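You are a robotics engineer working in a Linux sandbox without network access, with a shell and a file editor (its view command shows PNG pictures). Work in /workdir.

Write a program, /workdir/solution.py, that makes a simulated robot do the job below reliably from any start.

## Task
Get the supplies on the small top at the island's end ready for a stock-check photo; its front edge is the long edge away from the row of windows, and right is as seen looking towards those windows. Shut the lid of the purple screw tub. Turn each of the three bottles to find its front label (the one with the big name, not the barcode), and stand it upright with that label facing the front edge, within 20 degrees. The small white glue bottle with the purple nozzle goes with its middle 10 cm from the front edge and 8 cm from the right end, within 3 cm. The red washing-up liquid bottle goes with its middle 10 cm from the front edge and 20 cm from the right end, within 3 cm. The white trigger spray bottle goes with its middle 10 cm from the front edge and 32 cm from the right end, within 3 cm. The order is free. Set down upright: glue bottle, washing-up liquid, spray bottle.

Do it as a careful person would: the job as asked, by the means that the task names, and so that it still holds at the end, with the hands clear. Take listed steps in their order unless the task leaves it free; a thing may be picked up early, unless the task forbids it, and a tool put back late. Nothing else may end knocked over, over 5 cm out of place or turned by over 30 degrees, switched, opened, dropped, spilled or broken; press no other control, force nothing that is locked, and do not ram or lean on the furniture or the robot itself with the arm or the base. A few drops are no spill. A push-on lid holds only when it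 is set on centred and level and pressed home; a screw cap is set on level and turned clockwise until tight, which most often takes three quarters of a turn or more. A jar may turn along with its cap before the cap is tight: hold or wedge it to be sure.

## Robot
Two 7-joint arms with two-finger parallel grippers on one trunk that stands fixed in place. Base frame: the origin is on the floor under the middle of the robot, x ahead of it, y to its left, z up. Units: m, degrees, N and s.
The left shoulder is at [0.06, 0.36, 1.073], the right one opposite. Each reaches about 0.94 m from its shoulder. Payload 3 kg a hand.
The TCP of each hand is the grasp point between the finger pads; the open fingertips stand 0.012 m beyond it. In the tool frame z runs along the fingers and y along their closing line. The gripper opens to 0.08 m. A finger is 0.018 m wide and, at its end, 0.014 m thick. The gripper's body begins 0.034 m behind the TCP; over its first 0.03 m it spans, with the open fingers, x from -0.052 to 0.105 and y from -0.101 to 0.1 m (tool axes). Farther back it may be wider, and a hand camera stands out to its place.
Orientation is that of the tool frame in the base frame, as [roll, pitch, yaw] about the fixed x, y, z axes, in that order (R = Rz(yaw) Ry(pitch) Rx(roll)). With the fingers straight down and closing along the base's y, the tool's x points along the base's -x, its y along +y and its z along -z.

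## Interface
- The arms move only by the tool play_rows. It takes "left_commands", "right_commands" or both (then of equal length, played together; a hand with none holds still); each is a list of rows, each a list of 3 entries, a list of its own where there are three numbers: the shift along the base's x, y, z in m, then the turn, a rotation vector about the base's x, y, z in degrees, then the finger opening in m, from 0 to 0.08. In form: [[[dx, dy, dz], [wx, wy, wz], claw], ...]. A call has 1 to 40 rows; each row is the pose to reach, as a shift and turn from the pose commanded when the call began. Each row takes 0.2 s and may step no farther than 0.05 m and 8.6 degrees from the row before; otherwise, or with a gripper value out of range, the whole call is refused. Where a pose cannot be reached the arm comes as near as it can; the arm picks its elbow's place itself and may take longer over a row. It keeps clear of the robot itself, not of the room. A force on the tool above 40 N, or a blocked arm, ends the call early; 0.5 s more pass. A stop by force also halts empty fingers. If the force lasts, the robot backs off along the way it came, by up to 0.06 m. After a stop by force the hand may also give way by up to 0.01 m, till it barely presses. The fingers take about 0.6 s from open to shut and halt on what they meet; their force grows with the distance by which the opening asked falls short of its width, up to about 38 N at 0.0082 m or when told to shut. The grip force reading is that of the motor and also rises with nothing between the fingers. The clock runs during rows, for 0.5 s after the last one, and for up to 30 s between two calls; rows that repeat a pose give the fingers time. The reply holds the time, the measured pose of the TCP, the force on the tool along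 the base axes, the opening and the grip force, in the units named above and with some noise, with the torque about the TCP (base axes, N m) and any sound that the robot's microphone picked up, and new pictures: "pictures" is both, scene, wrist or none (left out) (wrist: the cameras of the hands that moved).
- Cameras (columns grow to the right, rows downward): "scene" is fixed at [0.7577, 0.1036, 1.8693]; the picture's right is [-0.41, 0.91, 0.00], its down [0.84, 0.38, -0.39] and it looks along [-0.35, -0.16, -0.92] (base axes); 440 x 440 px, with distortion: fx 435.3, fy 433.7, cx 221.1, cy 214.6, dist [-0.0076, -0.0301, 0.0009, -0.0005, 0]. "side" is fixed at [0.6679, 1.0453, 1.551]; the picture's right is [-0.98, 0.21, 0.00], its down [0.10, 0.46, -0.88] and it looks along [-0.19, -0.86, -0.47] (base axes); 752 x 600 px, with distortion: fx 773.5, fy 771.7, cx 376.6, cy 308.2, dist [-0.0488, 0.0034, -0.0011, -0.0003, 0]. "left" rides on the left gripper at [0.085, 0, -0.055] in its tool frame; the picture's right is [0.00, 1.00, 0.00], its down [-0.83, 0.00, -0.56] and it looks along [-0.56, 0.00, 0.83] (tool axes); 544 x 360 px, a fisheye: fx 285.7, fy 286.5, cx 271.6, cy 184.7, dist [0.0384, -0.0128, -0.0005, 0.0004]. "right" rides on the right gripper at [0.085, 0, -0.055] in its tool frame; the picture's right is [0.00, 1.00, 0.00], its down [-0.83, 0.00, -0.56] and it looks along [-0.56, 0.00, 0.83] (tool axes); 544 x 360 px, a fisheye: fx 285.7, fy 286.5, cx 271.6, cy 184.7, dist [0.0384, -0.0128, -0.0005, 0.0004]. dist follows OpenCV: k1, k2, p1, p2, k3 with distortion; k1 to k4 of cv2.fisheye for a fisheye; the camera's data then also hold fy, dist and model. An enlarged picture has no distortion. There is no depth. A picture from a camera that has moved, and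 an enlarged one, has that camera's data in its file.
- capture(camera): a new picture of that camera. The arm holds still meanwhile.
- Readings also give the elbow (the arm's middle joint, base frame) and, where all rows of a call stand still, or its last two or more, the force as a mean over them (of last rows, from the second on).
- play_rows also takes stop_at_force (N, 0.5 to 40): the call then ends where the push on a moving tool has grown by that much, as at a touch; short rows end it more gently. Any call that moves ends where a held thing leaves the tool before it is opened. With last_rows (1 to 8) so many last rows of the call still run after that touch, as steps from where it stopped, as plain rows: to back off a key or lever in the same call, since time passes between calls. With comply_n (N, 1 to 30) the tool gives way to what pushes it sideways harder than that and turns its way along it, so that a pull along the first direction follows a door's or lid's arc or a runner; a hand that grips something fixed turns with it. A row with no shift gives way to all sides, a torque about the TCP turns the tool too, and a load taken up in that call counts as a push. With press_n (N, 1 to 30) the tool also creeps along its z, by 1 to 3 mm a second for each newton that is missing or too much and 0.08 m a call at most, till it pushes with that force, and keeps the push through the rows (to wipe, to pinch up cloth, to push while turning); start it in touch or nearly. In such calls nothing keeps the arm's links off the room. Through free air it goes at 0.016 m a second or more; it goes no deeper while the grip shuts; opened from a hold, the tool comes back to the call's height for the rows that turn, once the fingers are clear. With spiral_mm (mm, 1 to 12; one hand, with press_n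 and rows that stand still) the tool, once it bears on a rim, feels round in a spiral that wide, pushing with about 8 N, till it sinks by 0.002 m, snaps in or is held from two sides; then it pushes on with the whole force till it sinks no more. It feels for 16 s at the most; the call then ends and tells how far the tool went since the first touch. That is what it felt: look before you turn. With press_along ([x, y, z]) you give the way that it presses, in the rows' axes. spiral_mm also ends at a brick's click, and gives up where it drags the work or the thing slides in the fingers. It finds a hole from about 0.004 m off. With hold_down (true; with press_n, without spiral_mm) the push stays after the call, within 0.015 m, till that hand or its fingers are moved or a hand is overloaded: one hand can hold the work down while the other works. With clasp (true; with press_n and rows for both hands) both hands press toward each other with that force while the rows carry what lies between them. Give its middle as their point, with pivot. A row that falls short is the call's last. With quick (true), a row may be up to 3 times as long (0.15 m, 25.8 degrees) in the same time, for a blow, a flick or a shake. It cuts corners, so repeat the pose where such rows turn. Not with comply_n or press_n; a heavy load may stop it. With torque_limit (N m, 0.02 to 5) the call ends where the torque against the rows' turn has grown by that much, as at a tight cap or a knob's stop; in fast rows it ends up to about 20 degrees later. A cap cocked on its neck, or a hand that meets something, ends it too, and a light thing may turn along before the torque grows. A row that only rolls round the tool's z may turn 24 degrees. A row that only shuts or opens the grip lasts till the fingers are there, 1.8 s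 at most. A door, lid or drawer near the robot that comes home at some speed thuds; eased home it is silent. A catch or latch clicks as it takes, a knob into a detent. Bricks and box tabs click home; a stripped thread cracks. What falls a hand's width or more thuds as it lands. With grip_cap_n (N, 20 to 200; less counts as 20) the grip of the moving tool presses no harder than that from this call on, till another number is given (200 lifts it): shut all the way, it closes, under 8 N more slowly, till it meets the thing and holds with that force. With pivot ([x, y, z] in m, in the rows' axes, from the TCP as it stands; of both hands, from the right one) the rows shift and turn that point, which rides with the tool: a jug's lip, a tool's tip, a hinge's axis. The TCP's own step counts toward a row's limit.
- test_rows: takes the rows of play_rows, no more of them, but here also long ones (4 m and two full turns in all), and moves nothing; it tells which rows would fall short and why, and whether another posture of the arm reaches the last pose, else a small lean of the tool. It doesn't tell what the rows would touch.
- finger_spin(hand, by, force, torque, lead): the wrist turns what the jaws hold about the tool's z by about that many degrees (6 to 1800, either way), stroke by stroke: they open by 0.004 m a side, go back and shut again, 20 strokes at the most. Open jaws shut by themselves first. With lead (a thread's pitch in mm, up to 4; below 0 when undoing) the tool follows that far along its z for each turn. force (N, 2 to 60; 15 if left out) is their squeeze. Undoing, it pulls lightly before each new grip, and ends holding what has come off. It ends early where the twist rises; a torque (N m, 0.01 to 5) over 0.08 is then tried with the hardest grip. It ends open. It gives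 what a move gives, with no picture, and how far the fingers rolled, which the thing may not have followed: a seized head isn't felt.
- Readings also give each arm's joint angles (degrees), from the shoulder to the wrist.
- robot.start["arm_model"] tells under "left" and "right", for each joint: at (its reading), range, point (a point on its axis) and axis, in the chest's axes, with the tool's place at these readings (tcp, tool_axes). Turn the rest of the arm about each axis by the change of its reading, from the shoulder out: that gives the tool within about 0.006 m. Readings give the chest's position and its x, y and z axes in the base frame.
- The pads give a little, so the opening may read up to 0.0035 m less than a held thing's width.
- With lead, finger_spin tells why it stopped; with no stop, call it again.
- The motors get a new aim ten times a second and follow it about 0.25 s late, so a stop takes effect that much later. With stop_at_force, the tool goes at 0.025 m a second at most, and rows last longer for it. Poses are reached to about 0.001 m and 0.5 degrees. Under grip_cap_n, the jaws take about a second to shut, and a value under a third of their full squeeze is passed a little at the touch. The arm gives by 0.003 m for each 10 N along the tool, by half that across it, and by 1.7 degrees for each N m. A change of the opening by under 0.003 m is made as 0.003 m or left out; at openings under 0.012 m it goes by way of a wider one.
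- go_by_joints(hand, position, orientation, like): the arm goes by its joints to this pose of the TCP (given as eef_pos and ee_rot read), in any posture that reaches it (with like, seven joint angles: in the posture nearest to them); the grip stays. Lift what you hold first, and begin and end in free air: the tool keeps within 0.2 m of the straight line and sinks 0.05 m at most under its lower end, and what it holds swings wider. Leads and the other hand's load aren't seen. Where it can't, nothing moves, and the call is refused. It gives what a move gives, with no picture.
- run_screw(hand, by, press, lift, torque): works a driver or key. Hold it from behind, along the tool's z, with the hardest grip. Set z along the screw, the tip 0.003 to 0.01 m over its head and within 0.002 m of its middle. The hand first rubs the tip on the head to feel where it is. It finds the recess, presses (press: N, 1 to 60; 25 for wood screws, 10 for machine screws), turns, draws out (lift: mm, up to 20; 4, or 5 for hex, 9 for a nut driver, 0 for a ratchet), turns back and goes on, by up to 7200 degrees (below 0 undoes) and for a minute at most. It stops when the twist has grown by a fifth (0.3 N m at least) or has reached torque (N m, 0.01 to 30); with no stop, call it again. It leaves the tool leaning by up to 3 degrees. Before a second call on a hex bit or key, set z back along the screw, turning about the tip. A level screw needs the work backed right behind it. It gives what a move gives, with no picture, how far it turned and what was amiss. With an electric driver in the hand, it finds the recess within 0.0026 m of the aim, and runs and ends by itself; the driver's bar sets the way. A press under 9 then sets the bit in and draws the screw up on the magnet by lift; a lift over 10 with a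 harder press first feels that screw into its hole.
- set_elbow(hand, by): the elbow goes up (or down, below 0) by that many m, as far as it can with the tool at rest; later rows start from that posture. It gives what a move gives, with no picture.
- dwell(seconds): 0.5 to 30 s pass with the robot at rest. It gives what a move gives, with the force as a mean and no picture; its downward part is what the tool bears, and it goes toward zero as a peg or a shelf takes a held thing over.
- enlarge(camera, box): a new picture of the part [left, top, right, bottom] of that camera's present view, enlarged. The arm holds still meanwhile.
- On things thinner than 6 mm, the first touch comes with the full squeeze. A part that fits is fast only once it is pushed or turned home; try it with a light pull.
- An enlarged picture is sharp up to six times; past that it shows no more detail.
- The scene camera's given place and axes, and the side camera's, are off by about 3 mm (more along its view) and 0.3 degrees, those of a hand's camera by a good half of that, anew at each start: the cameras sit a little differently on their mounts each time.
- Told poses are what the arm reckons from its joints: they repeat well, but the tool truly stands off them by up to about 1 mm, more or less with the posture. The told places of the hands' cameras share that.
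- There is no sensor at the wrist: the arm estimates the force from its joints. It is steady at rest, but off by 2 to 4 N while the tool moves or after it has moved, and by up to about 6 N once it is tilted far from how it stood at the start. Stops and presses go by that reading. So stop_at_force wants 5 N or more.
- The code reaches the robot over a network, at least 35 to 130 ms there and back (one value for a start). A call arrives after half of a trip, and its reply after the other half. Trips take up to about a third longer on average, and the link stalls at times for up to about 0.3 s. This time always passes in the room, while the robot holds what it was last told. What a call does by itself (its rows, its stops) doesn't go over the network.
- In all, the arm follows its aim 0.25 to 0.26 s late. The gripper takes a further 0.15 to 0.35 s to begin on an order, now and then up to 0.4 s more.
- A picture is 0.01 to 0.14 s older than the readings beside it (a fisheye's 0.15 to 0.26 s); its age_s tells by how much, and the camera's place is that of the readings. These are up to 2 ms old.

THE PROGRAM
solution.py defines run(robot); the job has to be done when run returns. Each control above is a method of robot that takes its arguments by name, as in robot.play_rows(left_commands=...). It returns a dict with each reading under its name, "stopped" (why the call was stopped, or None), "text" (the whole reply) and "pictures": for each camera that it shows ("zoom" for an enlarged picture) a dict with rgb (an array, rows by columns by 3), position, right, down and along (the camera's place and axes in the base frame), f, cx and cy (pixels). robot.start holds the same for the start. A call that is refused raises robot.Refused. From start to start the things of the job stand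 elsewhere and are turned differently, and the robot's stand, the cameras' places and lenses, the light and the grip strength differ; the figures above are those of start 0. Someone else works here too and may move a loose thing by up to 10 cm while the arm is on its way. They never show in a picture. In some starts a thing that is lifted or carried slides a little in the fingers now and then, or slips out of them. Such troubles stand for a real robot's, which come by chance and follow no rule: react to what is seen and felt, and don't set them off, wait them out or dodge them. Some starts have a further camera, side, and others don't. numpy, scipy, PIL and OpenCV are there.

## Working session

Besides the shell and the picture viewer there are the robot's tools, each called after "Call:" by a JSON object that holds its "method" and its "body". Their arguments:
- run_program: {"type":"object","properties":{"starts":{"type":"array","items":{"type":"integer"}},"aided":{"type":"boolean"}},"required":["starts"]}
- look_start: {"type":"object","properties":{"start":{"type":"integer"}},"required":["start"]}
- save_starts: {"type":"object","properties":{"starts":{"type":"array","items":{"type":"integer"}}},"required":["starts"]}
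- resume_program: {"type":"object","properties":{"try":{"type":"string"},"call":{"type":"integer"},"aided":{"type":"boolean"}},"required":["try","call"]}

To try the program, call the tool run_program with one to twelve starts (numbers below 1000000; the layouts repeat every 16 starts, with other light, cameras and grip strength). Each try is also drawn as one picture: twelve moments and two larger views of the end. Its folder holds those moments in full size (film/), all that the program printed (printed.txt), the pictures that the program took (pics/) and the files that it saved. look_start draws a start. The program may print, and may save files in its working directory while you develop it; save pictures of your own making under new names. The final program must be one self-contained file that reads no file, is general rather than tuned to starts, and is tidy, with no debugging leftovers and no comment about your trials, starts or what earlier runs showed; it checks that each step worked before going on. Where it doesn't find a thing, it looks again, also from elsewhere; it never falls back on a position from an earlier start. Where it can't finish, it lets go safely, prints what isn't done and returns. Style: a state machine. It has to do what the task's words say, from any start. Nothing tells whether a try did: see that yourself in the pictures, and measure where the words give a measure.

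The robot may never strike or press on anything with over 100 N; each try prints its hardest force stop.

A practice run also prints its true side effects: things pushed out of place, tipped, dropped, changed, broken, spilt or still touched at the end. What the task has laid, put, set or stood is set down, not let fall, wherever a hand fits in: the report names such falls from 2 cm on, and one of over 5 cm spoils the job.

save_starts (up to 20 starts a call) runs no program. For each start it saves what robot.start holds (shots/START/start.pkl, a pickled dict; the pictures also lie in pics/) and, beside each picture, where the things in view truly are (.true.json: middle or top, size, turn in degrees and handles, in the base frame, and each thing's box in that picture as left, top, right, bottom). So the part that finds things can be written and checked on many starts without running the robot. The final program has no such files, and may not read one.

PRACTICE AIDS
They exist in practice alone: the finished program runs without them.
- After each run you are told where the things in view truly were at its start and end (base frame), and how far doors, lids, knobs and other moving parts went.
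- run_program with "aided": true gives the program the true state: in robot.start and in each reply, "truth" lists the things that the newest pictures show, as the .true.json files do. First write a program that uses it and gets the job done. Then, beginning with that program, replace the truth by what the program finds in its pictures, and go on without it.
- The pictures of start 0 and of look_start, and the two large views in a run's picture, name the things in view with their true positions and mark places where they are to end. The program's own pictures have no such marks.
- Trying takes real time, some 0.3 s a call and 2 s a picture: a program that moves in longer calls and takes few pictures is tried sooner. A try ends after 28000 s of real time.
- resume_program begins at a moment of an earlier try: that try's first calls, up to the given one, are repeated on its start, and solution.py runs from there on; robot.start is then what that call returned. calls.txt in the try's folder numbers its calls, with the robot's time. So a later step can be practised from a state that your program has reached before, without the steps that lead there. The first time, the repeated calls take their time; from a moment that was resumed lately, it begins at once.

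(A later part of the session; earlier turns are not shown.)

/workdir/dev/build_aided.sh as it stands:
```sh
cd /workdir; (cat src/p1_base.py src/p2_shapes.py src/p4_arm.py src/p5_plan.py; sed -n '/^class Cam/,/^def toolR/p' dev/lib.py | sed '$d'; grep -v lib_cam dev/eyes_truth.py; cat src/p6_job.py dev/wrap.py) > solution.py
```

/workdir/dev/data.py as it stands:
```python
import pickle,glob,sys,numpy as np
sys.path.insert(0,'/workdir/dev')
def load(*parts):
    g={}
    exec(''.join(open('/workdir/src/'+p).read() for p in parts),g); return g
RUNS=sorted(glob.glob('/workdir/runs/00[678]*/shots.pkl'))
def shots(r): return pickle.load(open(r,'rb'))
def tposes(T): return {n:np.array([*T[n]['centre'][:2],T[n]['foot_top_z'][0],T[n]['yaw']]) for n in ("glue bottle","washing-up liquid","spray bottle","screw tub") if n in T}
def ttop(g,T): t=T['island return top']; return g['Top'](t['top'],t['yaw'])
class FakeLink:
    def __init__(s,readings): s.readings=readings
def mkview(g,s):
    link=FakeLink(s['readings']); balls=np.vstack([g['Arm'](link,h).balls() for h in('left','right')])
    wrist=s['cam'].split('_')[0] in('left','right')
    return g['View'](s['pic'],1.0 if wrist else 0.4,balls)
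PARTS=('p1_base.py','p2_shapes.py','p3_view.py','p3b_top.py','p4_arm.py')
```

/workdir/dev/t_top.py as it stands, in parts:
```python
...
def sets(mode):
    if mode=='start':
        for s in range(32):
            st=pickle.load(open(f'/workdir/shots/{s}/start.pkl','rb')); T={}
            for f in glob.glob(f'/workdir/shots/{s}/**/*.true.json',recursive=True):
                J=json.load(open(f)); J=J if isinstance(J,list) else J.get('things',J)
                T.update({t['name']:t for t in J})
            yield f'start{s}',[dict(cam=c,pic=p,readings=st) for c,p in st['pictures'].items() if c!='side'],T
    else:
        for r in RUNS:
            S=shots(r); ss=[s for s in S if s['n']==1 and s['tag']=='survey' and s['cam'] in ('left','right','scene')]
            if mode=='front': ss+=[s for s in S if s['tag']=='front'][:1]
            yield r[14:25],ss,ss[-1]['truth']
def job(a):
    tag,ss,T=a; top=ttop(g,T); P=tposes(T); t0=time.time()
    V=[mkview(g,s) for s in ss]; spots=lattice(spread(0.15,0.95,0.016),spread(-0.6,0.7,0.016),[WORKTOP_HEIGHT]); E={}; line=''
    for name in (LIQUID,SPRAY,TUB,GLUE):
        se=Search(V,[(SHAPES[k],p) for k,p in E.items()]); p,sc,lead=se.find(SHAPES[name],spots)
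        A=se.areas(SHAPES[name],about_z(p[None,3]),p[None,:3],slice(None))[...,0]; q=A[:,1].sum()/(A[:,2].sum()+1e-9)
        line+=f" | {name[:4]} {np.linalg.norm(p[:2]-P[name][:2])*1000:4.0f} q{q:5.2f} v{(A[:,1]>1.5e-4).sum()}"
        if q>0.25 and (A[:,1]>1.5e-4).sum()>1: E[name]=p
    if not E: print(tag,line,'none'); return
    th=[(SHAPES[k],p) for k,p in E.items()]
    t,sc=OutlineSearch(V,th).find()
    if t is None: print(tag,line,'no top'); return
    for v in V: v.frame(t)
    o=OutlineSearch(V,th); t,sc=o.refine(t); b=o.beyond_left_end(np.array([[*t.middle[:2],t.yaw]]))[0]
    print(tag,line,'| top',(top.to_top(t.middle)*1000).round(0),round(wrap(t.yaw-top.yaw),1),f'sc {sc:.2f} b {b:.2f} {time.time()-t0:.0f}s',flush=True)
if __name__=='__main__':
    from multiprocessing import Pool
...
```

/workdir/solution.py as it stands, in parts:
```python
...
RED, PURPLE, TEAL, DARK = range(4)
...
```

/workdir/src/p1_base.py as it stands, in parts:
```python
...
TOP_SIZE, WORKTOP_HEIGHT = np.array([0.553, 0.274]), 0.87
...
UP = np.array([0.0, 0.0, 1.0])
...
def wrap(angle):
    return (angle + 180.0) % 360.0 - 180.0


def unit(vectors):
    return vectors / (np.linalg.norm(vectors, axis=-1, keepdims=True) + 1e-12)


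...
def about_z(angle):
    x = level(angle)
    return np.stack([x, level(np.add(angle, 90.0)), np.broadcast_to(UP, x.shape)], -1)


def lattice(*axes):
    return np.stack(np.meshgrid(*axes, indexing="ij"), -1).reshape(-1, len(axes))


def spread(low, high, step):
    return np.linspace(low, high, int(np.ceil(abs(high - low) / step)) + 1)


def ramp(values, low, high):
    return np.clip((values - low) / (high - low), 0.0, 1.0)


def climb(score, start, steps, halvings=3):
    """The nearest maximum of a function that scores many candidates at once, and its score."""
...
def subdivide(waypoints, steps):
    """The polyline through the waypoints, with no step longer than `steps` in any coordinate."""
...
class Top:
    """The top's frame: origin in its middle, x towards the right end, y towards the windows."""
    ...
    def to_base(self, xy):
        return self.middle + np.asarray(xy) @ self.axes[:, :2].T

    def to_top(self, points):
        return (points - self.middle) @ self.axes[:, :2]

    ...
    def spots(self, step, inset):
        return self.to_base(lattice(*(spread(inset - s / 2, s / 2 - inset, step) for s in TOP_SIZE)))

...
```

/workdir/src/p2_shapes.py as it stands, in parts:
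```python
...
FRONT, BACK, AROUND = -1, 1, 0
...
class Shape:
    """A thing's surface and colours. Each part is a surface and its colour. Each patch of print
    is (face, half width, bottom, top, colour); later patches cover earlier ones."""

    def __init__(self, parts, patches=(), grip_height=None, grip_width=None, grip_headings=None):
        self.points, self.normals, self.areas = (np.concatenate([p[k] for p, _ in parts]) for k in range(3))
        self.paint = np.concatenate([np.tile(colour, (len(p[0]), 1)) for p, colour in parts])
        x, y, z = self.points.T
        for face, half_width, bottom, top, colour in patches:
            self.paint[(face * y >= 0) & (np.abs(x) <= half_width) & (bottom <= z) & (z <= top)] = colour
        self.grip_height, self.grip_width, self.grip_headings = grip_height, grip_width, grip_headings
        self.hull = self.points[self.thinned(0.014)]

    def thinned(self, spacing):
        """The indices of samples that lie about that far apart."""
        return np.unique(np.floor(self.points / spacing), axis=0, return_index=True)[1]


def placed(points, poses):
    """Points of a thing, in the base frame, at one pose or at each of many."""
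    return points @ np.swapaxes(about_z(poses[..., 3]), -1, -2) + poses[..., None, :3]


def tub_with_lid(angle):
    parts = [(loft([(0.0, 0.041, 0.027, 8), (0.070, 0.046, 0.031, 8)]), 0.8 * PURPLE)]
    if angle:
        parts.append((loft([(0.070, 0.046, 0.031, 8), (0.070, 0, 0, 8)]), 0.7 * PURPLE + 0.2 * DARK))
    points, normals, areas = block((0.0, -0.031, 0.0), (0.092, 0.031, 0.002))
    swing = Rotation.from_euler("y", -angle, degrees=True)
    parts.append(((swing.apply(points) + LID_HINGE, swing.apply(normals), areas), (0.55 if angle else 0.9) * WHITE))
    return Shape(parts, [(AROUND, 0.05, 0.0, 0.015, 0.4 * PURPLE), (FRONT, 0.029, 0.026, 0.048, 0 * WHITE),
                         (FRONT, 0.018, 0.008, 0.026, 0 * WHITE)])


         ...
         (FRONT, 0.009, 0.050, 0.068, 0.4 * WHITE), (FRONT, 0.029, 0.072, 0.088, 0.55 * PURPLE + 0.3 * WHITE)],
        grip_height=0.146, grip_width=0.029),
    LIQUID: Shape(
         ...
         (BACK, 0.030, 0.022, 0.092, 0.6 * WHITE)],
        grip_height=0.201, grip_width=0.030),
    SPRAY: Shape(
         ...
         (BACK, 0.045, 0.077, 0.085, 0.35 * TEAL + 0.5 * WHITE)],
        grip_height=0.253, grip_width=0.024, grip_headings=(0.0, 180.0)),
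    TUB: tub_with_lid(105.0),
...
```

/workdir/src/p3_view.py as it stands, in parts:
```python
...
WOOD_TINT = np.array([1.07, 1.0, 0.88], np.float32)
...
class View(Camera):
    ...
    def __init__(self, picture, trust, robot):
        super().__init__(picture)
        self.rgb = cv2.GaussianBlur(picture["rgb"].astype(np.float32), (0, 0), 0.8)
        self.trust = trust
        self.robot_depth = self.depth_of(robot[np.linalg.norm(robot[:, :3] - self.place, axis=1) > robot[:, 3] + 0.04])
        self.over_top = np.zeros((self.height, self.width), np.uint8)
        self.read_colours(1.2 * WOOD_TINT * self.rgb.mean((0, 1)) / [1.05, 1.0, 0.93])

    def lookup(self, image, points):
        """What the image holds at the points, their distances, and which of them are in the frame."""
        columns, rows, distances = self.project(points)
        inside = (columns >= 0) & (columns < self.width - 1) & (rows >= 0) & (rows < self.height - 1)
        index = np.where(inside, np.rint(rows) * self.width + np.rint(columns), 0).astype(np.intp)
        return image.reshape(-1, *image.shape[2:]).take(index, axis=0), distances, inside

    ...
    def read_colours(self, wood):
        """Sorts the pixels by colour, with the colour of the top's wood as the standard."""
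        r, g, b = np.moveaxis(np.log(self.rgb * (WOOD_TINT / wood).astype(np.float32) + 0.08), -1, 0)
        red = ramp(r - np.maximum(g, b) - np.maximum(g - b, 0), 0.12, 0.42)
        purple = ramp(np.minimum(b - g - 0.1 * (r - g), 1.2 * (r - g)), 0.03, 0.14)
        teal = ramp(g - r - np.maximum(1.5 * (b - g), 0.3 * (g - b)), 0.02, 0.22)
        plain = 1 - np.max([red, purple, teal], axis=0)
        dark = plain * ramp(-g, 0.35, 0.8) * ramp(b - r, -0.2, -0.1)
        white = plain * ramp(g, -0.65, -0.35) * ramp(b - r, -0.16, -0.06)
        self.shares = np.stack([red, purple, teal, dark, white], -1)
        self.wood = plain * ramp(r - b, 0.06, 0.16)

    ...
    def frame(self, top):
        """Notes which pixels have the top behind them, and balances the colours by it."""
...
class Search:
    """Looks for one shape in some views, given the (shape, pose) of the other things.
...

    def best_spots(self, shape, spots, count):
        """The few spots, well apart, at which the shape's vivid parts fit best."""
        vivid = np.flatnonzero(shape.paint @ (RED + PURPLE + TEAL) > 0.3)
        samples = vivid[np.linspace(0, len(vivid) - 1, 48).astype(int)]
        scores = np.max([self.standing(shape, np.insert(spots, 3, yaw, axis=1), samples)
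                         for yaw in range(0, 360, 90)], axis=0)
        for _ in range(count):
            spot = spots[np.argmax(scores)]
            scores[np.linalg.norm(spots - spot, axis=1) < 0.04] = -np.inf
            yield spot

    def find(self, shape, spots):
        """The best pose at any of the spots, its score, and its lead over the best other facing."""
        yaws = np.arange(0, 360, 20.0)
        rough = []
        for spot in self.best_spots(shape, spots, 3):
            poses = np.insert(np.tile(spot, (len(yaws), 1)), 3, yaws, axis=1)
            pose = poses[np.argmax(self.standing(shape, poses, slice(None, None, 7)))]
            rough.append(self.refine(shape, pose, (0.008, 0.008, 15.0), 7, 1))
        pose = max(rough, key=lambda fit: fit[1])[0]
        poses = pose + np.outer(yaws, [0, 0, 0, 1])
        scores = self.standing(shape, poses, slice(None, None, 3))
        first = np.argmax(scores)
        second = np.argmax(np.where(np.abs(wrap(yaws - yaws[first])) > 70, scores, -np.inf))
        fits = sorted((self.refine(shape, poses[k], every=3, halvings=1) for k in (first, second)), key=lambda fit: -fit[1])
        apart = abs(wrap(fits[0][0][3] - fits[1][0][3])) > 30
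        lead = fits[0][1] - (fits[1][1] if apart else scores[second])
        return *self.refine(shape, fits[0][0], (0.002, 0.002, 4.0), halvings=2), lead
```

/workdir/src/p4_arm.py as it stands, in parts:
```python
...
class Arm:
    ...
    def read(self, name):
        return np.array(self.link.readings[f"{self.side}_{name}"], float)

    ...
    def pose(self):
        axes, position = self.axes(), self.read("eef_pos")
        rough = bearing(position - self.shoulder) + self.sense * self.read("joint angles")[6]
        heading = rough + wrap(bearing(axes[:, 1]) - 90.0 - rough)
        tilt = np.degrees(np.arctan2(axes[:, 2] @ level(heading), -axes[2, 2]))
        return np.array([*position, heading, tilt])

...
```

View /workdir/view/a.png

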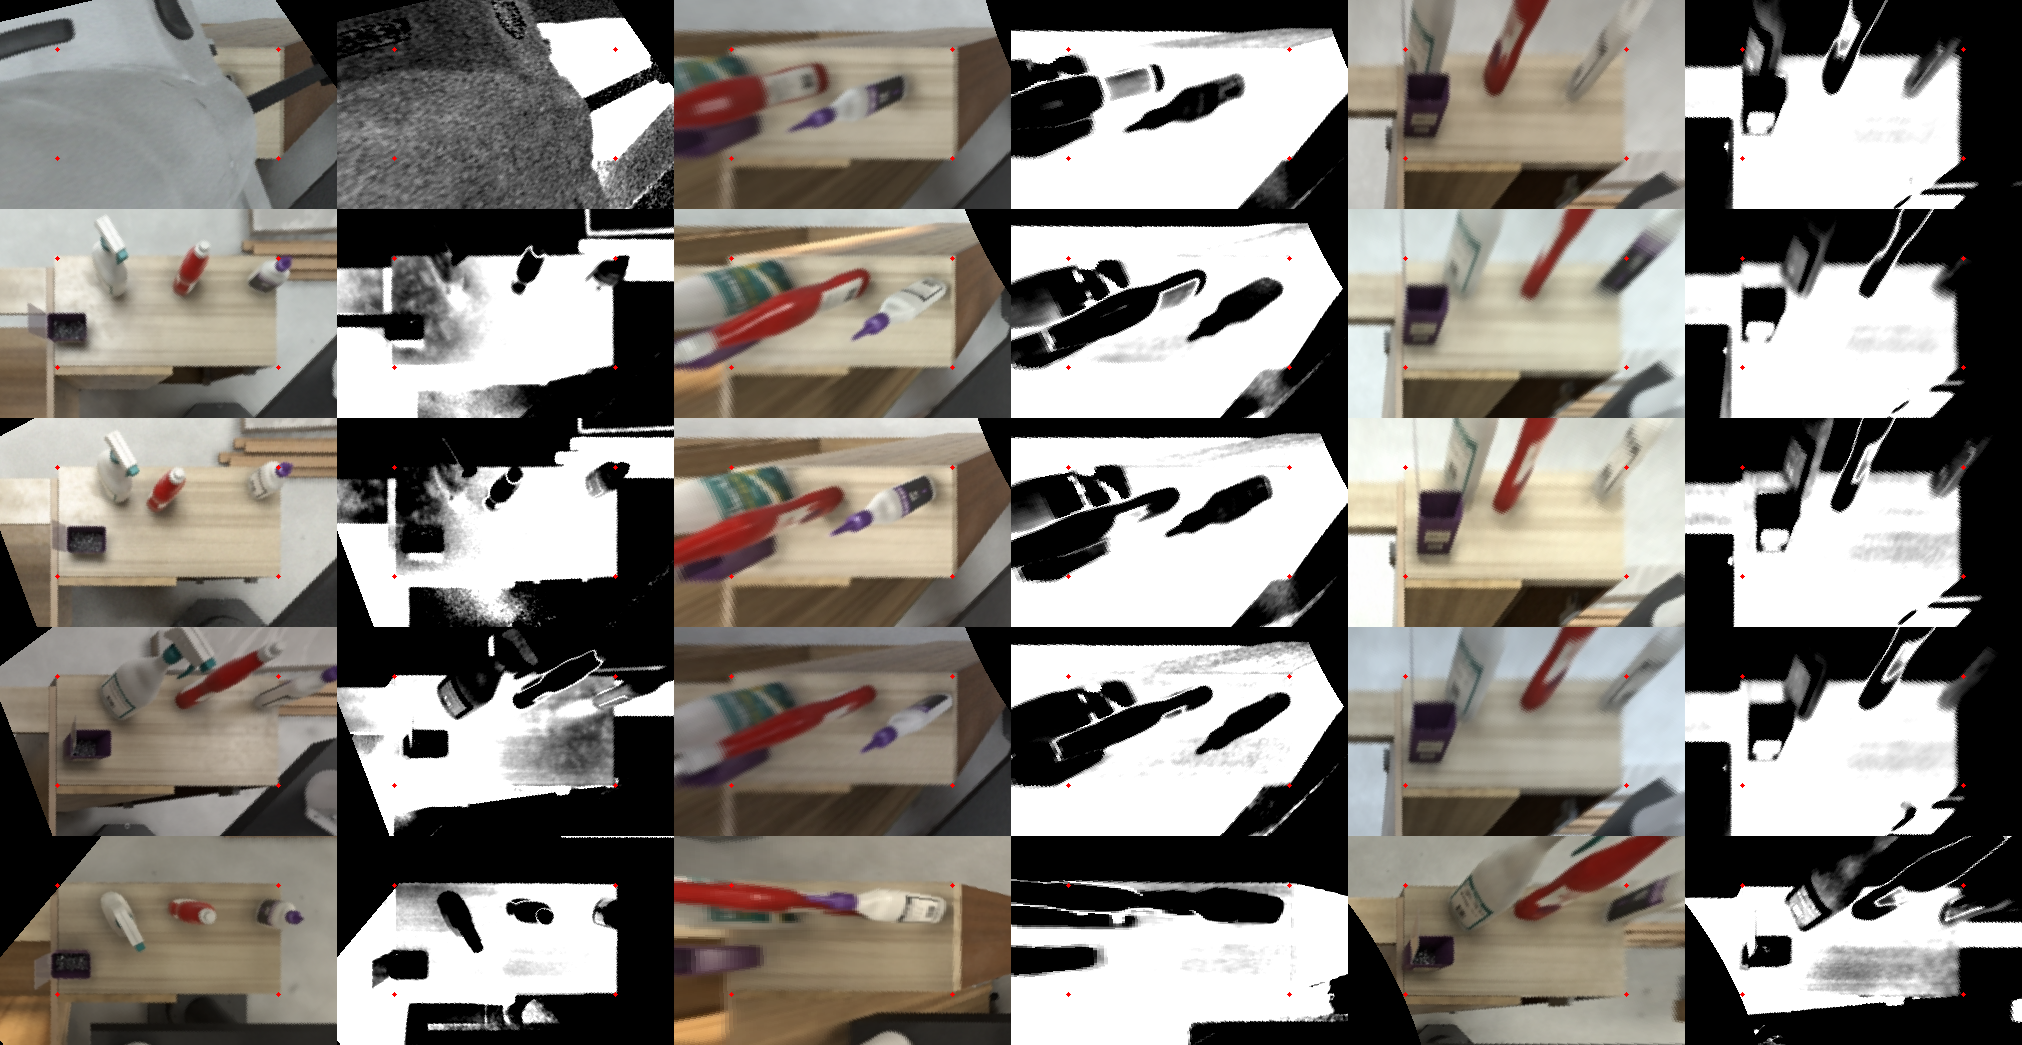

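```bash
cd /workdir; python - <<'E'
s=open('src/p3_view.py').read()
s=s.replace("self.wood = plain * ramp(r - b, 0.06, 0.16)","self.wood = plain * ramp(r - b, 0.0, 0.16)")
a=s.index('    def best_spots'); b=s.index('    def find(')
s=s[:a]+'''    def best_spots(self, shape, spots, count):
        """The few spots, well apart, at which the views best agree on the shape's beacon."""
        colour, *heights = shape.beacon
        votes = []
        for view, layers in zip(self.views, self.layers):
            found, distances, inside = view.lookup(layers, spots[:, None] + np.outer(heights, UP))
            seen = inside & (distances < found[..., 10])
            votes.append(np.mean(seen * np.minimum(found[..., :5] @ colour - 0.3, found[..., 5:10] @ colour), axis=1))
        votes = np.sum(votes, axis=0)
        for _ in range(count):
            spot = spots[np.argmax(votes)]
            votes[np.linalg.norm(spots - spot, axis=1) < 0.03] = -np.inf
            yield spot

'''+s[b:]
s=s.replace("self.best_spots(shape, spots, 3)","self.best_spots(shape, spots, 4)")
s=s.replace("self.read_colours(1.2 * WOOD_TINT * self.rgb.mean((0, 1)) / [1.05, 1.0, 0.93])","self.read_colours(0.85 * WOOD_TINT * np.percentile(self.rgb[::4, ::4], 88, axis=(0, 1)))")
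open('src/p3_view.py','w').write(s)
s=open('src/p2_shapes.py').read()
s=s.replace("def __init__(self, parts, patches=(), grip_height","def __init__(self, parts, patches, beacon, grip_height")
s=s.replace("        self.grip_height, self.grip_width,","        self.beacon = beacon\n        self.grip_height, self.grip_width,")
s=s.replace('''later patches cover earlier ones."""''','''later patches cover earlier ones. The beacon is a
    colour and heights on the thing's axis at which it shows from all sides."""''')
s=s.replace("(FRONT, 0.018, 0.008, 0.026, 0 * WHITE)])","(FRONT, 0.018, 0.008, 0.026, 0 * WHITE)], (PURPLE, 0.01, 0.03, 0.05))")
s=s.replace("        grip_height=0.146","        (PURPLE, 0.135, 0.145, 0.155), grip_height=0.146").replace("        grip_height=0.201","        (RED, 0.11, 0.14, 0.17), grip_height=0.201").replace("        grip_height=0.253","        (TEAL, 0.207, 0.215, 0.223), grip_height=0.253")
open('src/p2_shapes.py','w').write(s)
E
cat > src/p3b_top.py <<'E'


class OutlineSearch:
    """Looks for the top as a rectangle of wood with the things on it. Seen across it, its long
    edges and its right end stand out against the floor; its left end joins the island's wood."""
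    BACK_EDGE, FRONT_EDGE, RIGHT_END, LEFT_END = np.array([(0.0, 1, 0), (0, -1, 0), (1, 0, 0), (-1, 0, 0)])

    def __init__(self, views, things):
        self.views, self.places = views, np.array([pose[:3] for _, pose in things])
        self.layers = [np.dstack([view.wood, layers[..., -1]]) for view, layers in zip(views, Search(views, things).layers)]

    def contrast(self, tries, out, bands, spacing):
        """For each try (x, y, yaw): the length of one edge that has wood within and none without,
        and the length that is in sight. Steep views count most."""
        poses, half, along = np.insert(tries, 2, WORKTOP_HEIGHT, axis=1), np.append(TOP_SIZE / 2, 0), np.cross(UP, out)
        edge = out * half + np.outer(spread(-0.95, 0.95, spacing / (np.abs(along) @ half)), along * half)
        shown, in_sight = 0.0, 1e-6
        for view, layers in zip(self.views, self.layers):
            sight = unit(placed(edge, poses) - view.place)
            across = ramp(np.einsum("pnk,pk->pn", sight, about_z(poses[:, 3]) @ out), -0.1, 0.03)
            for band in bands:
                weight, wood = view.trust * spacing / len(bands) * across * sight[..., 2] ** 4, []
                for side in (-1, 1):
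                    found, distances, inside = view.lookup(layers, placed(edge + side * band * out, poses))
                    weight = weight * (inside & (distances < found[..., 1]))
                    wood.append(found[..., 0])
                shown, in_sight = shown + np.sum(weight * (wood[0] - wood[1]), axis=1), in_sight + weight.sum(1)
        return shown, in_sight

    def score(self, tries, bands, spacing=0.012):
        return sum(self.contrast(tries, out, bands, spacing)[0] for out in (self.BACK_EDGE, self.FRONT_EDGE, self.RIGHT_END))

    def refine(self, guess):
        for bands, steps in (((0.008, 0.016), (0.008, 0.008, 2.0)), ((0.002, 0.004, 0.007), (0.002, 0.002, 0.5))):
            guess, score = climb(lambda tries: self.score(tries, bands), guess, steps, 2)
        return score, guess

    def find(self):
        """The best top, or None, and whether its edges and the difference of its ends are clear."""
        x, y = self.places[:, :2].mean(0)
        tries = lattice(x + spread(-0.24, 0.24, 0.02), y + spread(-0.24, 0.24, 0.02), np.arange(-180, 180, 6.0))
        offsets = (self.places - np.insert(tries[:, :2], 2, 0, axis=1)[:, None]) @ about_z(tries[:, 2])
        tries = tries[np.all(np.abs(offsets[..., :2]) < TOP_SIZE / 2 - 0.005, axis=(1, 2))]
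        if not len(tries):
            return None, False
        scores, fits = self.score(tries, (0.015, 0.03), 0.05), []
        for _ in range(4):
            guess = tries[np.argmax(scores)]
            fits.append(self.refine(guess))
            scores[(np.linalg.norm(tries[:, :2] - guess[:2], axis=1) < 0.05) & (np.abs(wrap(tries[:, 2] - guess[2])) < 15)] = -np.inf
        best = max(fits, key=lambda fit: fit[0])[1]
        return Top([*best[:2], WORKTOP_HEIGHT], best[2]), [np.ravel(self.contrast(best[None], out, (0.004, 0.008), 0.012)) for out in (self.BACK_EDGE, self.FRONT_EDGE, self.RIGHT_END, self.LEFT_END)]
E
cd dev; python - <<'E'
s=open('t_top.py').read()
s=s.replace("spread(0.15,0.95,0.016),spread(-0.6,0.7,0.016)","spread(0.15,0.95,0.008),spread(-0.6,0.7,0.008)")
a=s.index("    o=OutlineSearch(V,th); t,sc=o.refine"); b=s.index("if __name__")
s=s[:a]+'''    t,c=OutlineSearch(V,th).find()
    print(tag[-8:],line,'| top',(top.to_top(t.middle)*1000).round(0),round(wrap(t.yaw-top.yaw),1),' '.join(f'{a/b:.2f}/{b:.2f}' for a,b in c),flush=True)
'''+s[b:]
s=s.replace("            if mode=='front': ss+=[s for s in S if s['tag']=='front'][:1]\n","""            if mode=='front':
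                st=pickle.load(open(f'/workdir/shots/{r.split("start")[1].split("/")[0]}/start.pkl','rb'))
                ss=[dict(cam=c,pic=p,readings=st) for c,p in st['pictures'].items() if c!='side']+ss+[s for s in S if s['tag']=='front'][:1]
""")
s=s.replace('''f" | {name[:4]} {np.linalg.norm(p[:2]-P[name][:2])*1000:4.0f} q{q:5.2f} v{(A[:,1]>1.5e-4).sum()}"''','''f" {np.linalg.norm(p[:2]-P[name][:2])*1000:4.0f},{q:.1f},{(A[:,1]>1.5e-4).sum()}"''')
open('t_top.py','w').write(s)
E
export OMP_NUM_THREADS=1 OPENBLAS_NUM_THREADS=1; python t_top.py start; time python t_top.py front
```

```text
start1     2,0.5,3    6,0.5,2    2,1.0,3    3,0.8,2 | top [-4.  5.] 0.0 0.56/0.36 0.23/0.35 0.72/0.18 -0.09/0.14
start0     2,0.6,3    2,0.6,2    1,1.0,3  385,1.2,1 | top [-2.  3.] 0.2 0.79/0.40 0.19/0.23 0.67/0.07 -0.03/0.17
start2     1,0.7,3    2,0.4,2    1,0.9,3    2,0.8,3 | top [ 33. -49.] 13.0 0.08/0.24 0.47/0.28 0.33/0.27 -0.03/0.14
start3     1,0.6,3    1,0.6,2    2,0.9,3    1,0.9,1 | top [-20.   3.] 179.6 0.34/0.15 0.62/0.29 0.32/0.20 0.04/0.07
start4     1,0.8,3    2,0.8,2    1,1.1,3  400,1.4,1 | top [-2.  4.] 0.0 0.82/0.45 0.22/0.23 0.60/0.10 0.00/0.14
start5     1,0.7,3    5,0.6,2    1,0.9,3  408,0.0,0 | top [7. 2.] -0.1 0.77/0.54 0.19/0.20 0.78/0.04 -0.06/0.17
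start6     0,0.6,3  813,0.0,0    2,1.0,3    2,0.6,3 | top [3. 3.] -0.5 0.66/0.21 0.32/0.18 0.46/0.14 0.08/0.07
start7     0,0.6,3    2,0.7,2    2,0.9,3    7,0.9,1 | top [2. 8.] 1.8 0.62/0.29 0.00/0.15 0.68/0.04 -0.00/0.16
start8     1,0.5,2    2,0.6,2    1,0.6,3    5,0.2,1 | top [-28.   3.] -179.2 0.11/0.10 0.76/0.23 0.07/0.10 0.00/0.02
start9     4,0.8,3    4,0.5,2    2,0.9,3    5,0.6,3 | top [6. 4.] 0.1 0.79/0.29 0.25/0.28 0.88/0.19 -0.01/0.15
start10     2,0.6,3    5,0.6,1    2,1.0,3    6,0.7,1 | top [-5.  5.] -0.2 0.60/0.51 0.00/0.08 0.63/0.08 -0.10/0.12
start11     6,0.6,2    2,0.6,1    2,0.7,2  349,1.3,1 | top [1. 2.] 0.0 0.63/0.55 0.33/0.17 0.64/0.07 -0.09/0.17
start12     3,0.6,3    3,0.6,2    2,0.8,3    3,0.7,2 | top [4. 2.] 0.2 0.65/0.43 0.16/0.18 0.70/0.09 -0.05/0.15
start13     2,0.6,3    4,0.0,1    3,0.8,3    1,0.7,2 | top [-0.  1.] 0.1 0.50/0.53 0.08/0.17 0.60/0.10 -0.12/0.17
start14     2,0.7,3    2,0.4,2    1,1.2,3    2,0.6,2 | top [-19.   0.] -179.4 0.05/0.13 0.71/0.15 0.62/0.06 0.01/0.06
start15     2,0.7,3    4,0.8,2    2,1.2,3    2,0.8,2 | top [-15.   1.] -179.9 0.01/0.13 0.77/0.40 0.73/0.04 0.00/0.01
start16     3,0.6,3    4,0.6,2    2,0.9,3    2,0.6,2 | top [3. 3.] 0.2 0.66/0.35 0.10/0.14 0.71/0.11 -0.11/0.13
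start17     1,0.6,3    3,0.6,2    1,1.0,3    1,0.7,2 | top [-1.  3.] -0.1 0.72/0.37 0.32/0.31 0.90/0.15 -0.12/0.14
start18     2,0.7,3    5,0.1,2    1,1.1,3    3,0.5,3 | top [ 17. -30.] 7.8 0.09/0.17 0.42/0.31 0.31/0.26 -0.00/0.11
start19     2,0.5,3    3,0.3,2    2,0.8,3    1,0.4,2 | top [ 2. -0.] 0.5 0.56/0.37 0.28/0.32 0.71/0.16 -0.19/0.14
start20     2,0.8,3    1,0.8,2    2,1.1,3    2,0.6,1 | top [-28.  15.] -177.5 -0.00/0.07 0.47/0.30 0.49/0.06 0.02/0.10
start21     2,0.4,2    2,0.6,2    1,0.8,3  408,0.0,0 | top [-2.  1.] 0.1 0.68/0.48 0.07/0.12 0.38/0.02 0.08/0.09
start22     2,0.7,3    2,0.4,1    0,0.7,2    3,0.5,2 | top [2. 1.] 0.2 0.70/0.16 0.24/0.26 0.74/0.21 0.01/0.09
start23     3,0.7,3    4,0.4,2    2,1.3,3    2,0.9,2 | top [7. 1.] 0.6 0.64/0.20 0.29/0.18 0.66/0.07 -0.01/0.07
start24     2,0.7,3    4,0.8,3    2,1.0,3    2,0.4,2 | top [-54.   3.] -180.0 0.00/0.07 0.65/0.36 -0.01/0.08 -0.01/0.03
start25     1,0.7,3    2,0.4,2    3,0.8,3    1,0.6,3 | top [  6. -13.] 3.9 0.24/0.21 0.53/0.36 0.56/0.21 -0.03/0.17
start26     2,0.7,3    4,1.0,2    3,1.1,3    3,0.4,1 | top [-3.  0.] 0.4 0.72/0.39 0.21/0.24 0.74/0.08 -0.17/0.14
start27     7,0.6,1    4,0.7,2    1,0.8,3    7,0.8,1 | top [-190.    8.] 8.5 0.41/0.36 0.00/0.20 0.07/0.12 0.01/0.17
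start28     1,0.5,2    2,0.8,2    2,1.1,3  419,1.0,1 | top [-8.  2.] -0.2 0.72/0.43 0.21/0.26 0.69/0.08 -0.13/0.13
start29     4,0.7,3    1,0.4,2    3,0.9,3    3,0.4,1 | top [7. 1.] 0.0 0.44/0.42 0.18/0.34 0.62/0.16 -0.12/0.14
start30     2,0.7,3    2,0.6,2    5,1.2,2  450,1.5,1 | top [-0. -0.] -0.1 0.67/0.31 0.25/0.16 0.81/0.15 -0.05/0.12
start31     1,0.6,3    6,0.6,1    2,1.0,3    1,0.4,2 | top [-3.  3.] -0.2 0.71/0.46 0.03/0.09 0.61/0.12 -0.13/0.09
_start15     2,0.7,6    2,0.7,4    1,1.1,6    3,0.7,5 | top [1. 0.] 0.1 0.75/0.53 0.02/0.19 0.54/0.12 -0.02/0.08
_start0/     1,0.7,7    1,0.7,5    1,0.9,7    1,0.8,5 | top [-2.  2.] 0.1 0.83/0.60 0.22/0.45 0.66/0.24 -0.00/0.30
_start11     3,0.7,6    3,0.7,4    2,0.8,6    2,0.6,5 | top [0. 3.] 0.1 0.63/0.77 0.36/0.36 0.68/0.19 -0.08/0.27
_start15     2,0.7,6    2,0.7,4    2,1.1,6    3,0.7,5 | top [1. 0.] 0.0 0.75/0.52 0.02/0.19 0.53/0.12 -0.02/0.07
_start2/     2,0.6,7    5,0.5,4    2,0.8,7    1,0.8,7 | top [1. 1.] -0.5 0.61/0.45 0.21/0.33 0.64/0.26 -0.08/0.27
_start24     2,0.7,7    6,0.9,6    2,0.9,6    2,0.6,5 | top [-1.  3.] 0.0 0.67/0.43 0.10/0.12 0.53/0.14 -0.06/0.13
_start1/     1,0.6,7    4,0.6,5    4,0.9,7    2,0.7,6 | top [-4.  4.] 0.4 0.58/0.58 0.20/0.58 0.68/0.35 -0.04/0.25
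_start10     2,0.7,7    5,0.7,4    3,0.9,7    5,0.5,6 | top [-5.  5.] -0.2 0.56/0.61 0.01/0.13 0.57/0.20 -0.11/0.21
_start12     4,0.6,7    4,0.6,5    3,0.8,7    3,0.6,6 | top [3. 1.] 0.4 0.64/0.63 0.13/0.38 0.64/0.21 -0.06/0.27
_start13     2,0.7,7    1,0.6,4    1,0.8,7    2,0.9,6 | top [1. 1.] 0.0 0.58/0.58 0.08/0.33 0.58/0.25 -0.14/0.29
_start14     2,0.7,7    2,0.5,5    1,1.1,7    2,0.6,6 | top [-1.  1.] 0.4 0.69/0.23 0.07/0.21 0.44/0.16 0.04/0.12
_start16     3,0.6,7    4,0.6,5    2,0.8,7    3,0.7,6 | top [3. 4.] 0.0 0.66/0.50 0.11/0.29 0.65/0.29 -0.11/0.26
_start20     1,0.8,7    3,0.8,6    3,0.9,7    0,0.6,5 | top [-29.  14.] -177.2 -0.00/0.12 0.41/0.44 0.45/0.12 0.01/0.16
_start3/     2,0.7,7    3,0.6,5    2,0.8,6    3,0.6,5 | top [-20.   2.] 179.8 0.28/0.38 0.63/0.51 0.33/0.39 0.02/0.19
_start5/     1,0.7,7    5,0.7,5    2,0.9,7    0,0.6,4 | top [7. 2.] -0.1 0.79/0.83 0.23/0.39 0.46/0.20 -0.07/0.32
_start6/     3,0.5,7    9,0.3,3    2,0.8,7    3,0.6,7 | top [1. 3.] -0.4 0.76/0.36 0.26/0.23 0.56/0.33 0.09/0.17
_start9/     6,0.7,7    7,0.4,5    4,0.8,7    6,0.6,7 | top [6. 5.] -0.2 0.75/0.58 0.25/0.49 0.76/0.34 -0.01/0.27
_start7/     0,0.7,7    3,0.7,5    1,0.8,7    2,0.5,5 | top [3. 1.] -0.5 0.60/0.33 0.26/0.31 0.67/0.16 0.00/0.28
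real	0m55.731s
user	1m48.339s
sys	0m1.288s
```

```bash
cd /workdir/dev; cat > t_ortho2.py <<'E'
from t_top import *
import cv2
st=.002; G=lattice(spread(-.8,.6,st),spread(.36,-.6,st)); nx=len(spread(-.8,.6,st)); S=0;N=0
for mode in('start','front'):
  for tag,ss,T in sets(mode):
    top=ttop(g,T)
    for s in ss[-1:] if mode=='front' else ss:
        v=mkview(g,s).frame(top); q=top.to_base(G); c,d,ins=v.lookup(np.dstack([v.rgb,v.wood*255,v.robot_depth]),q)
        w=ins*(d<c[:,4])*unit(q-v.place)[:,2]**4; S=S+w[:,None]*c[:,:4]; N=N+w
c=(S/(N[:,None]+1e-9)).reshape(nx,-1,4).transpose(1,0,2).astype(np.uint8); a=c[...,:3].copy(); b=np.dstack([c[...,3]]*3).copy()
for im in(a,b):
    for u in np.arange(-.8,.6,.1):
        for v in np.arange(-.6,.36,.1): cv2.circle(im,(int((u+.8)/st),int((.36-v)/st)),1,(255,0,0) if abs(u)+abs(v)>.01 else (0,0,255),-1)
cv2.imwrite('../view/a.png',np.hstack([a,b])[...,::-1])
E
python t_ortho2.py
```

```text
(no output)
```

View /workdir/view/a.png

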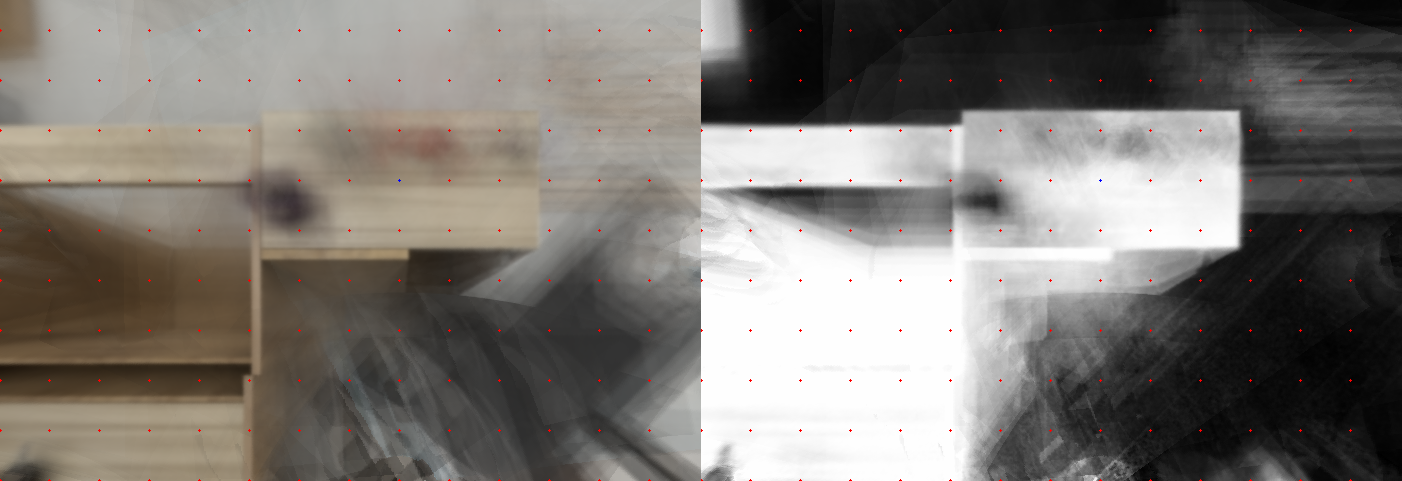

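```bash
cd /workdir; cat > src/p3b_top.py <<'E'


class OutlineSearch:
    """Looks for the top: a rectangle of wood with the things on it. Seen across it, its edges
    stand out against the floor, as does the rail that runs on from its left end. The island lies
    off its front left corner, which tells the front from the back."""
    # Each edge runs with the wood on its left.
    BACK_EDGE, RIGHT_END, FRONT_EDGE, RAIL = EDGES = np.array([
        [(0.26, 0.137, 0), (-0.26, 0.137, 0)], [(0.2765, -0.125, 0), (0.2765, 0.125, 0)],
        [(0.04, -0.137, 0), (0.26, -0.137, 0)], [(-0.31, 0.11, 0), (-0.55, 0.11, 0)]])
    ISLAND = lattice(spread(-0.55, -0.33, 0.06), spread(-0.36, -0.16, 0.06), [0.0])

    def __init__(self, views, things):
        self.views, self.places = views, np.array([pose[:3] for _, pose in things])
        self.layers = [np.dstack([view.wood, layers[..., -1]])
                       for view, layers in zip(views, Search(views, things).layers)]

    def wood(self, points):
        """For each view: the share of wood at the points, and its weight. Steep views count most."""
        for view, layers in zip(self.views, self.layers):
            found, distances, inside = view.lookup(layers, points)
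            steepness = (view.place[2] - WORKTOP_HEIGHT) / distances
            yield found[..., 0], view.trust * steepness ** 4 * (inside & (distances < found[..., 1]))

    def contrast(self, poses, edge, bands, spacing):
        """For each pose: the length of the edge that has wood within and none without, and the
        length that is in sight."""
        points, out = placed(subdivide(edge, spacing), poses), about_z(poses[:, 3]) @ np.cross(unit(edge[1] - edge[0]), UP)
        offsets = np.multiply.outer(np.outer([-1, 1], bands), out[:, None])
        shown, in_sight = 0.0, 1e-6
        for view, (wood, weight) in zip(self.views, self.wood(points + offsets)):
            across = ramp(np.sum(unit(points - view.place) * out[:, None], -1), -0.1, 0.03)
            weight = weight.min(0) * across * spacing / len(bands)
            shown, in_sight = shown + np.sum(weight * (wood[0] - wood[1]), (0, 2)), in_sight + weight.sum((0, 2))
        return shown, in_sight

    def island(self, poses):
        """For each pose: the share of wood where the island should be."""
        wood, weight = np.moveaxis(list(self.wood(placed(self.ISLAND, poses))), 1, 0)
        return np.sum(wood * weight, (0, 2)) / (weight.sum((0, 2)) + 0.3)

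    def score(self, tries, bands, spacing=0.012):
        poses = np.insert(tries, 2, WORKTOP_HEIGHT, axis=1)
        return sum(self.contrast(poses, edge, bands, spacing)[0] for edge in self.EDGES) * (0.3 + self.island(poses))

    def refine(self, guess):
        for bands, steps in (((0.008, 0.016), (0.008, 0.008, 2.0)), ((0.002, 0.004, 0.007), (0.002, 0.002, 0.5))):
            guess, score = climb(lambda tries: self.score(tries, bands), guess, steps, 2)
        return guess, score

    def is_clear(self, top):
        pose = np.array([[*top.middle, top.yaw]])
        back, right = (np.ravel(self.contrast(pose, edge, (0.004, 0.008), 0.012)) for edge in self.EDGES[:2])
        return back, right, self.island(pose)[0], self.island(pose + [0, 0, 0, 180])[0]

    def find(self):
        """The top that fits best, or None if the things can't all stand on one."""
        x, y = self.places[:, :2].mean(0)
        tries = lattice(x + spread(-0.24, 0.24, 0.02), y + spread(-0.24, 0.24, 0.02), np.arange(-180, 180, 6.0))
        offsets = (self.places - np.insert(tries[:, :2], 2, 0, axis=1)[:, None]) @ about_z(tries[:, 2])
        tries = tries[np.all(np.abs(offsets[..., :2]) < TOP_SIZE / 2 - 0.005, axis=(1, 2))]
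        if not len(tries):
            return None
        scores, fits = np.concatenate([self.score(part, (0.015, 0.03), 0.05) for part in in_batches(tries, 1000)]), []
        for _ in range(4):
            guess = tries[np.argmax(scores)]
            fits.append(self.refine(guess))
            scores[np.all(np.abs(wrap(tries - guess)) < [0.05, 0.05, 15], axis=1)] = -np.inf
        x, y, yaw = max(fits, key=lambda fit: fit[1])[0]
        return Top([x, y, WORKTOP_HEIGHT], yaw)
E
python - <<'E'
s=open('src/p1_base.py').read()
s=s.replace('''def ramp(''','''def in_batches(rows, most):
    return np.array_split(rows, int(np.ceil(len(rows) / most)))


def ramp(''')
open('src/p1_base.py','w').write(s)
s=open('dev/t_top.py').read()
s=s.replace("t,sc=OutlineSearch(V,th).find()","t=OutlineSearch(V,th).find()").replace("t,c=OutlineSearch(V,th).find()","o=OutlineSearch(V,th); t=o.find(); b,r,i,j=o.is_clear(t)").replace("' '.join(f'{a/b:.2f}/{b:.2f}' for a,b in c)","' '.join(f'{a/b:.2f}/{b:.2f}' for a,b in (b,r)),f'isl {i:.2f} {j:.2f}'").replace("tag[-8:],line,","tag[-8:],len(E),")
open('dev/t_top.py','w').write(s)
E
cd dev; export OMP_NUM_THREADS=1 OPENBLAS_NUM_THREADS=1; python t_top.py start; time python t_top.py front
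```

```text
start1 4 | top [-3.  4.] 0.4 0.56/0.35 0.72/0.17 isl 0.98 0.33
start0 3 | top [-1.  3.] 0.5 0.80/0.39 0.72/0.07 isl 0.98 0.00
start2 4 | top [-0.  2.] 0.2 0.67/0.22 0.66/0.09 isl 0.96 0.25
start3 3 | top [-4.  2.] 0.1 0.63/0.29 0.68/0.06 isl 0.97 0.30
start4 3 | top [-3.  4.] 0.2 0.81/0.45 0.63/0.10 isl 0.98 0.18
start5 3 | top [9. 1.] 0.1 0.77/0.54 0.73/0.04 isl 0.98 0.00
start6 3 | top [2. 2.] -0.2 0.66/0.21 0.46/0.13 isl 0.96 0.01
start7 3 | top [4. 7.] 1.5 0.65/0.28 0.66/0.04 isl 0.98 0.07
start8 3 | top [24.  3.] 0.8 0.71/0.21 0.54/0.02 isl 0.98 0.07
start9 4 | top [7. 2.] 0.4 0.71/0.28 0.88/0.17 isl 0.92 0.12
start10 2 | top [-6.  4.] 0.0 0.60/0.51 0.63/0.08 isl 0.98 0.32
start11 2 | top [1. 2.] 0.2 0.63/0.55 0.63/0.07 isl 0.98 0.18
start12 4 | top [3. 2.] 0.6 0.62/0.42 0.70/0.08 isl 0.98 0.32
start13 3 | top [1. 1.] 0.5 0.48/0.52 0.66/0.09 isl 0.97 0.33
start14 4 | top [6. 1.] 0.5 0.64/0.16 0.39/0.04 isl 0.98 0.16
start15 4 | top [12.  0.] 0.2 0.74/0.40 0.00/0.00 isl 0.97 0.09
start16 4 | top [3. 4.] 0.1 0.67/0.35 0.72/0.09 isl 0.97 0.25
start17 4 | top [-1.  3.] -0.1 0.73/0.37 0.91/0.14 isl 0.98 0.25
start19 4 | top [1. 1.] 0.4 0.58/0.37 0.69/0.15 isl 0.98 0.38
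start18 3 | top [4. 6.] 0.1 0.54/0.15 0.45/0.13 isl 0.93 0.17
start20 3 | top [-0. 16.] 2.5 0.48/0.29 0.23/0.08 isl 0.97 0.27
start21 3 | top [-6.  1.] 0.1 0.68/0.48 0.20/0.02 isl 0.97 0.21
start22 3 | top [2. 1.] 0.5 0.72/0.16 0.75/0.20 isl 0.98 0.15
start23 4 | top [8. 1.] 0.8 0.64/0.19 0.67/0.07 isl 0.87 0.18
start24 4 | top [19.  2.] 0.2 0.67/0.33 0.03/0.01 isl 0.98 0.03
start25 4 | top [ 3. -0.] 0.0 0.67/0.24 0.75/0.19 isl 0.96 0.03
start26 3 | top [-2. -0.] 0.5 0.72/0.38 0.73/0.07 isl 0.98 0.47
start27 2 | top [ 2. 35.] 4.2 0.31/0.32 0.56/0.06 isl 0.98 0.09
start28 3 | top [-9.  1.] 0.0 0.72/0.42 0.68/0.08 isl 0.98 0.21
start29 3 | top [7. 2.] -0.5 0.44/0.42 0.63/0.16 isl 0.87 0.25
start30 3 | top [-1. -1.] 0.0 0.67/0.30 0.85/0.14 isl 0.98 0.22
start31 3 | top [-3.  3.] -0.2 0.70/0.46 0.61/0.11 isl 0.90 0.17
_start15 4 | top [1. 0.] 0.2 0.75/0.52 0.50/0.12 isl 0.77 0.24
_start0/ 4 | top [-3.  3.] 0.5 0.82/0.60 0.65/0.23 isl 0.87 0.30
_start11 4 | top [0. 2.] 0.2 0.62/0.77 0.68/0.18 isl 0.90 0.36
_start15 4 | top [ 3. -0.] 0.1 0.75/0.52 0.50/0.12 isl 0.78 0.25
_start2/ 4 | top [0. 1.] 0.0 0.64/0.44 0.64/0.25 isl 0.97 0.24
_start24 4 | top [-0.  2.] 0.2 0.67/0.44 0.53/0.13 isl 0.90 0.13
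_start1/ 4 | top [-5.  4.] 0.4 0.58/0.57 0.68/0.33 isl 0.87 0.34
_start10 4 | top [-6.  4.] 0.1 0.56/0.62 0.57/0.18 isl 0.85 0.37
_start12 4 | top [2. 1.] 0.6 0.62/0.62 0.64/0.19 isl 0.80 0.32
_start13 4 | top [3. 1.] 0.2 0.57/0.58 0.57/0.24 isl 0.77 0.34
_start14 4 | top [-0. -1.] 0.5 0.69/0.23 0.47/0.15 isl 0.89 0.10
_start16 4 | top [3. 4.] 0.2 0.65/0.50 0.66/0.26 isl 0.84 0.24
_start20 4 | top [-4. -1.] 0.0 0.61/0.29 0.41/0.16 isl 0.75 0.22
_start3/ 4 | top [-4.  1.] 0.4 0.63/0.51 0.63/0.18 isl 0.80 0.32
_start5/ 4 | top [6. 2.] 0.1 0.78/0.82 0.47/0.18 isl 0.98 0.17
_start6/ 4 | top [0. 2.] -0.1 0.74/0.34 0.55/0.31 isl 0.78 0.05
_start7/ 4 | top [4. 0.] 0.0 0.59/0.32 0.67/0.16 isl 0.82 0.22
_start9/ 4 | top [6. 3.] 0.4 0.71/0.56 0.74/0.32 isl 0.98 0.09
real	0m40.350s
user	1m16.220s
sys	0m1.023s
```

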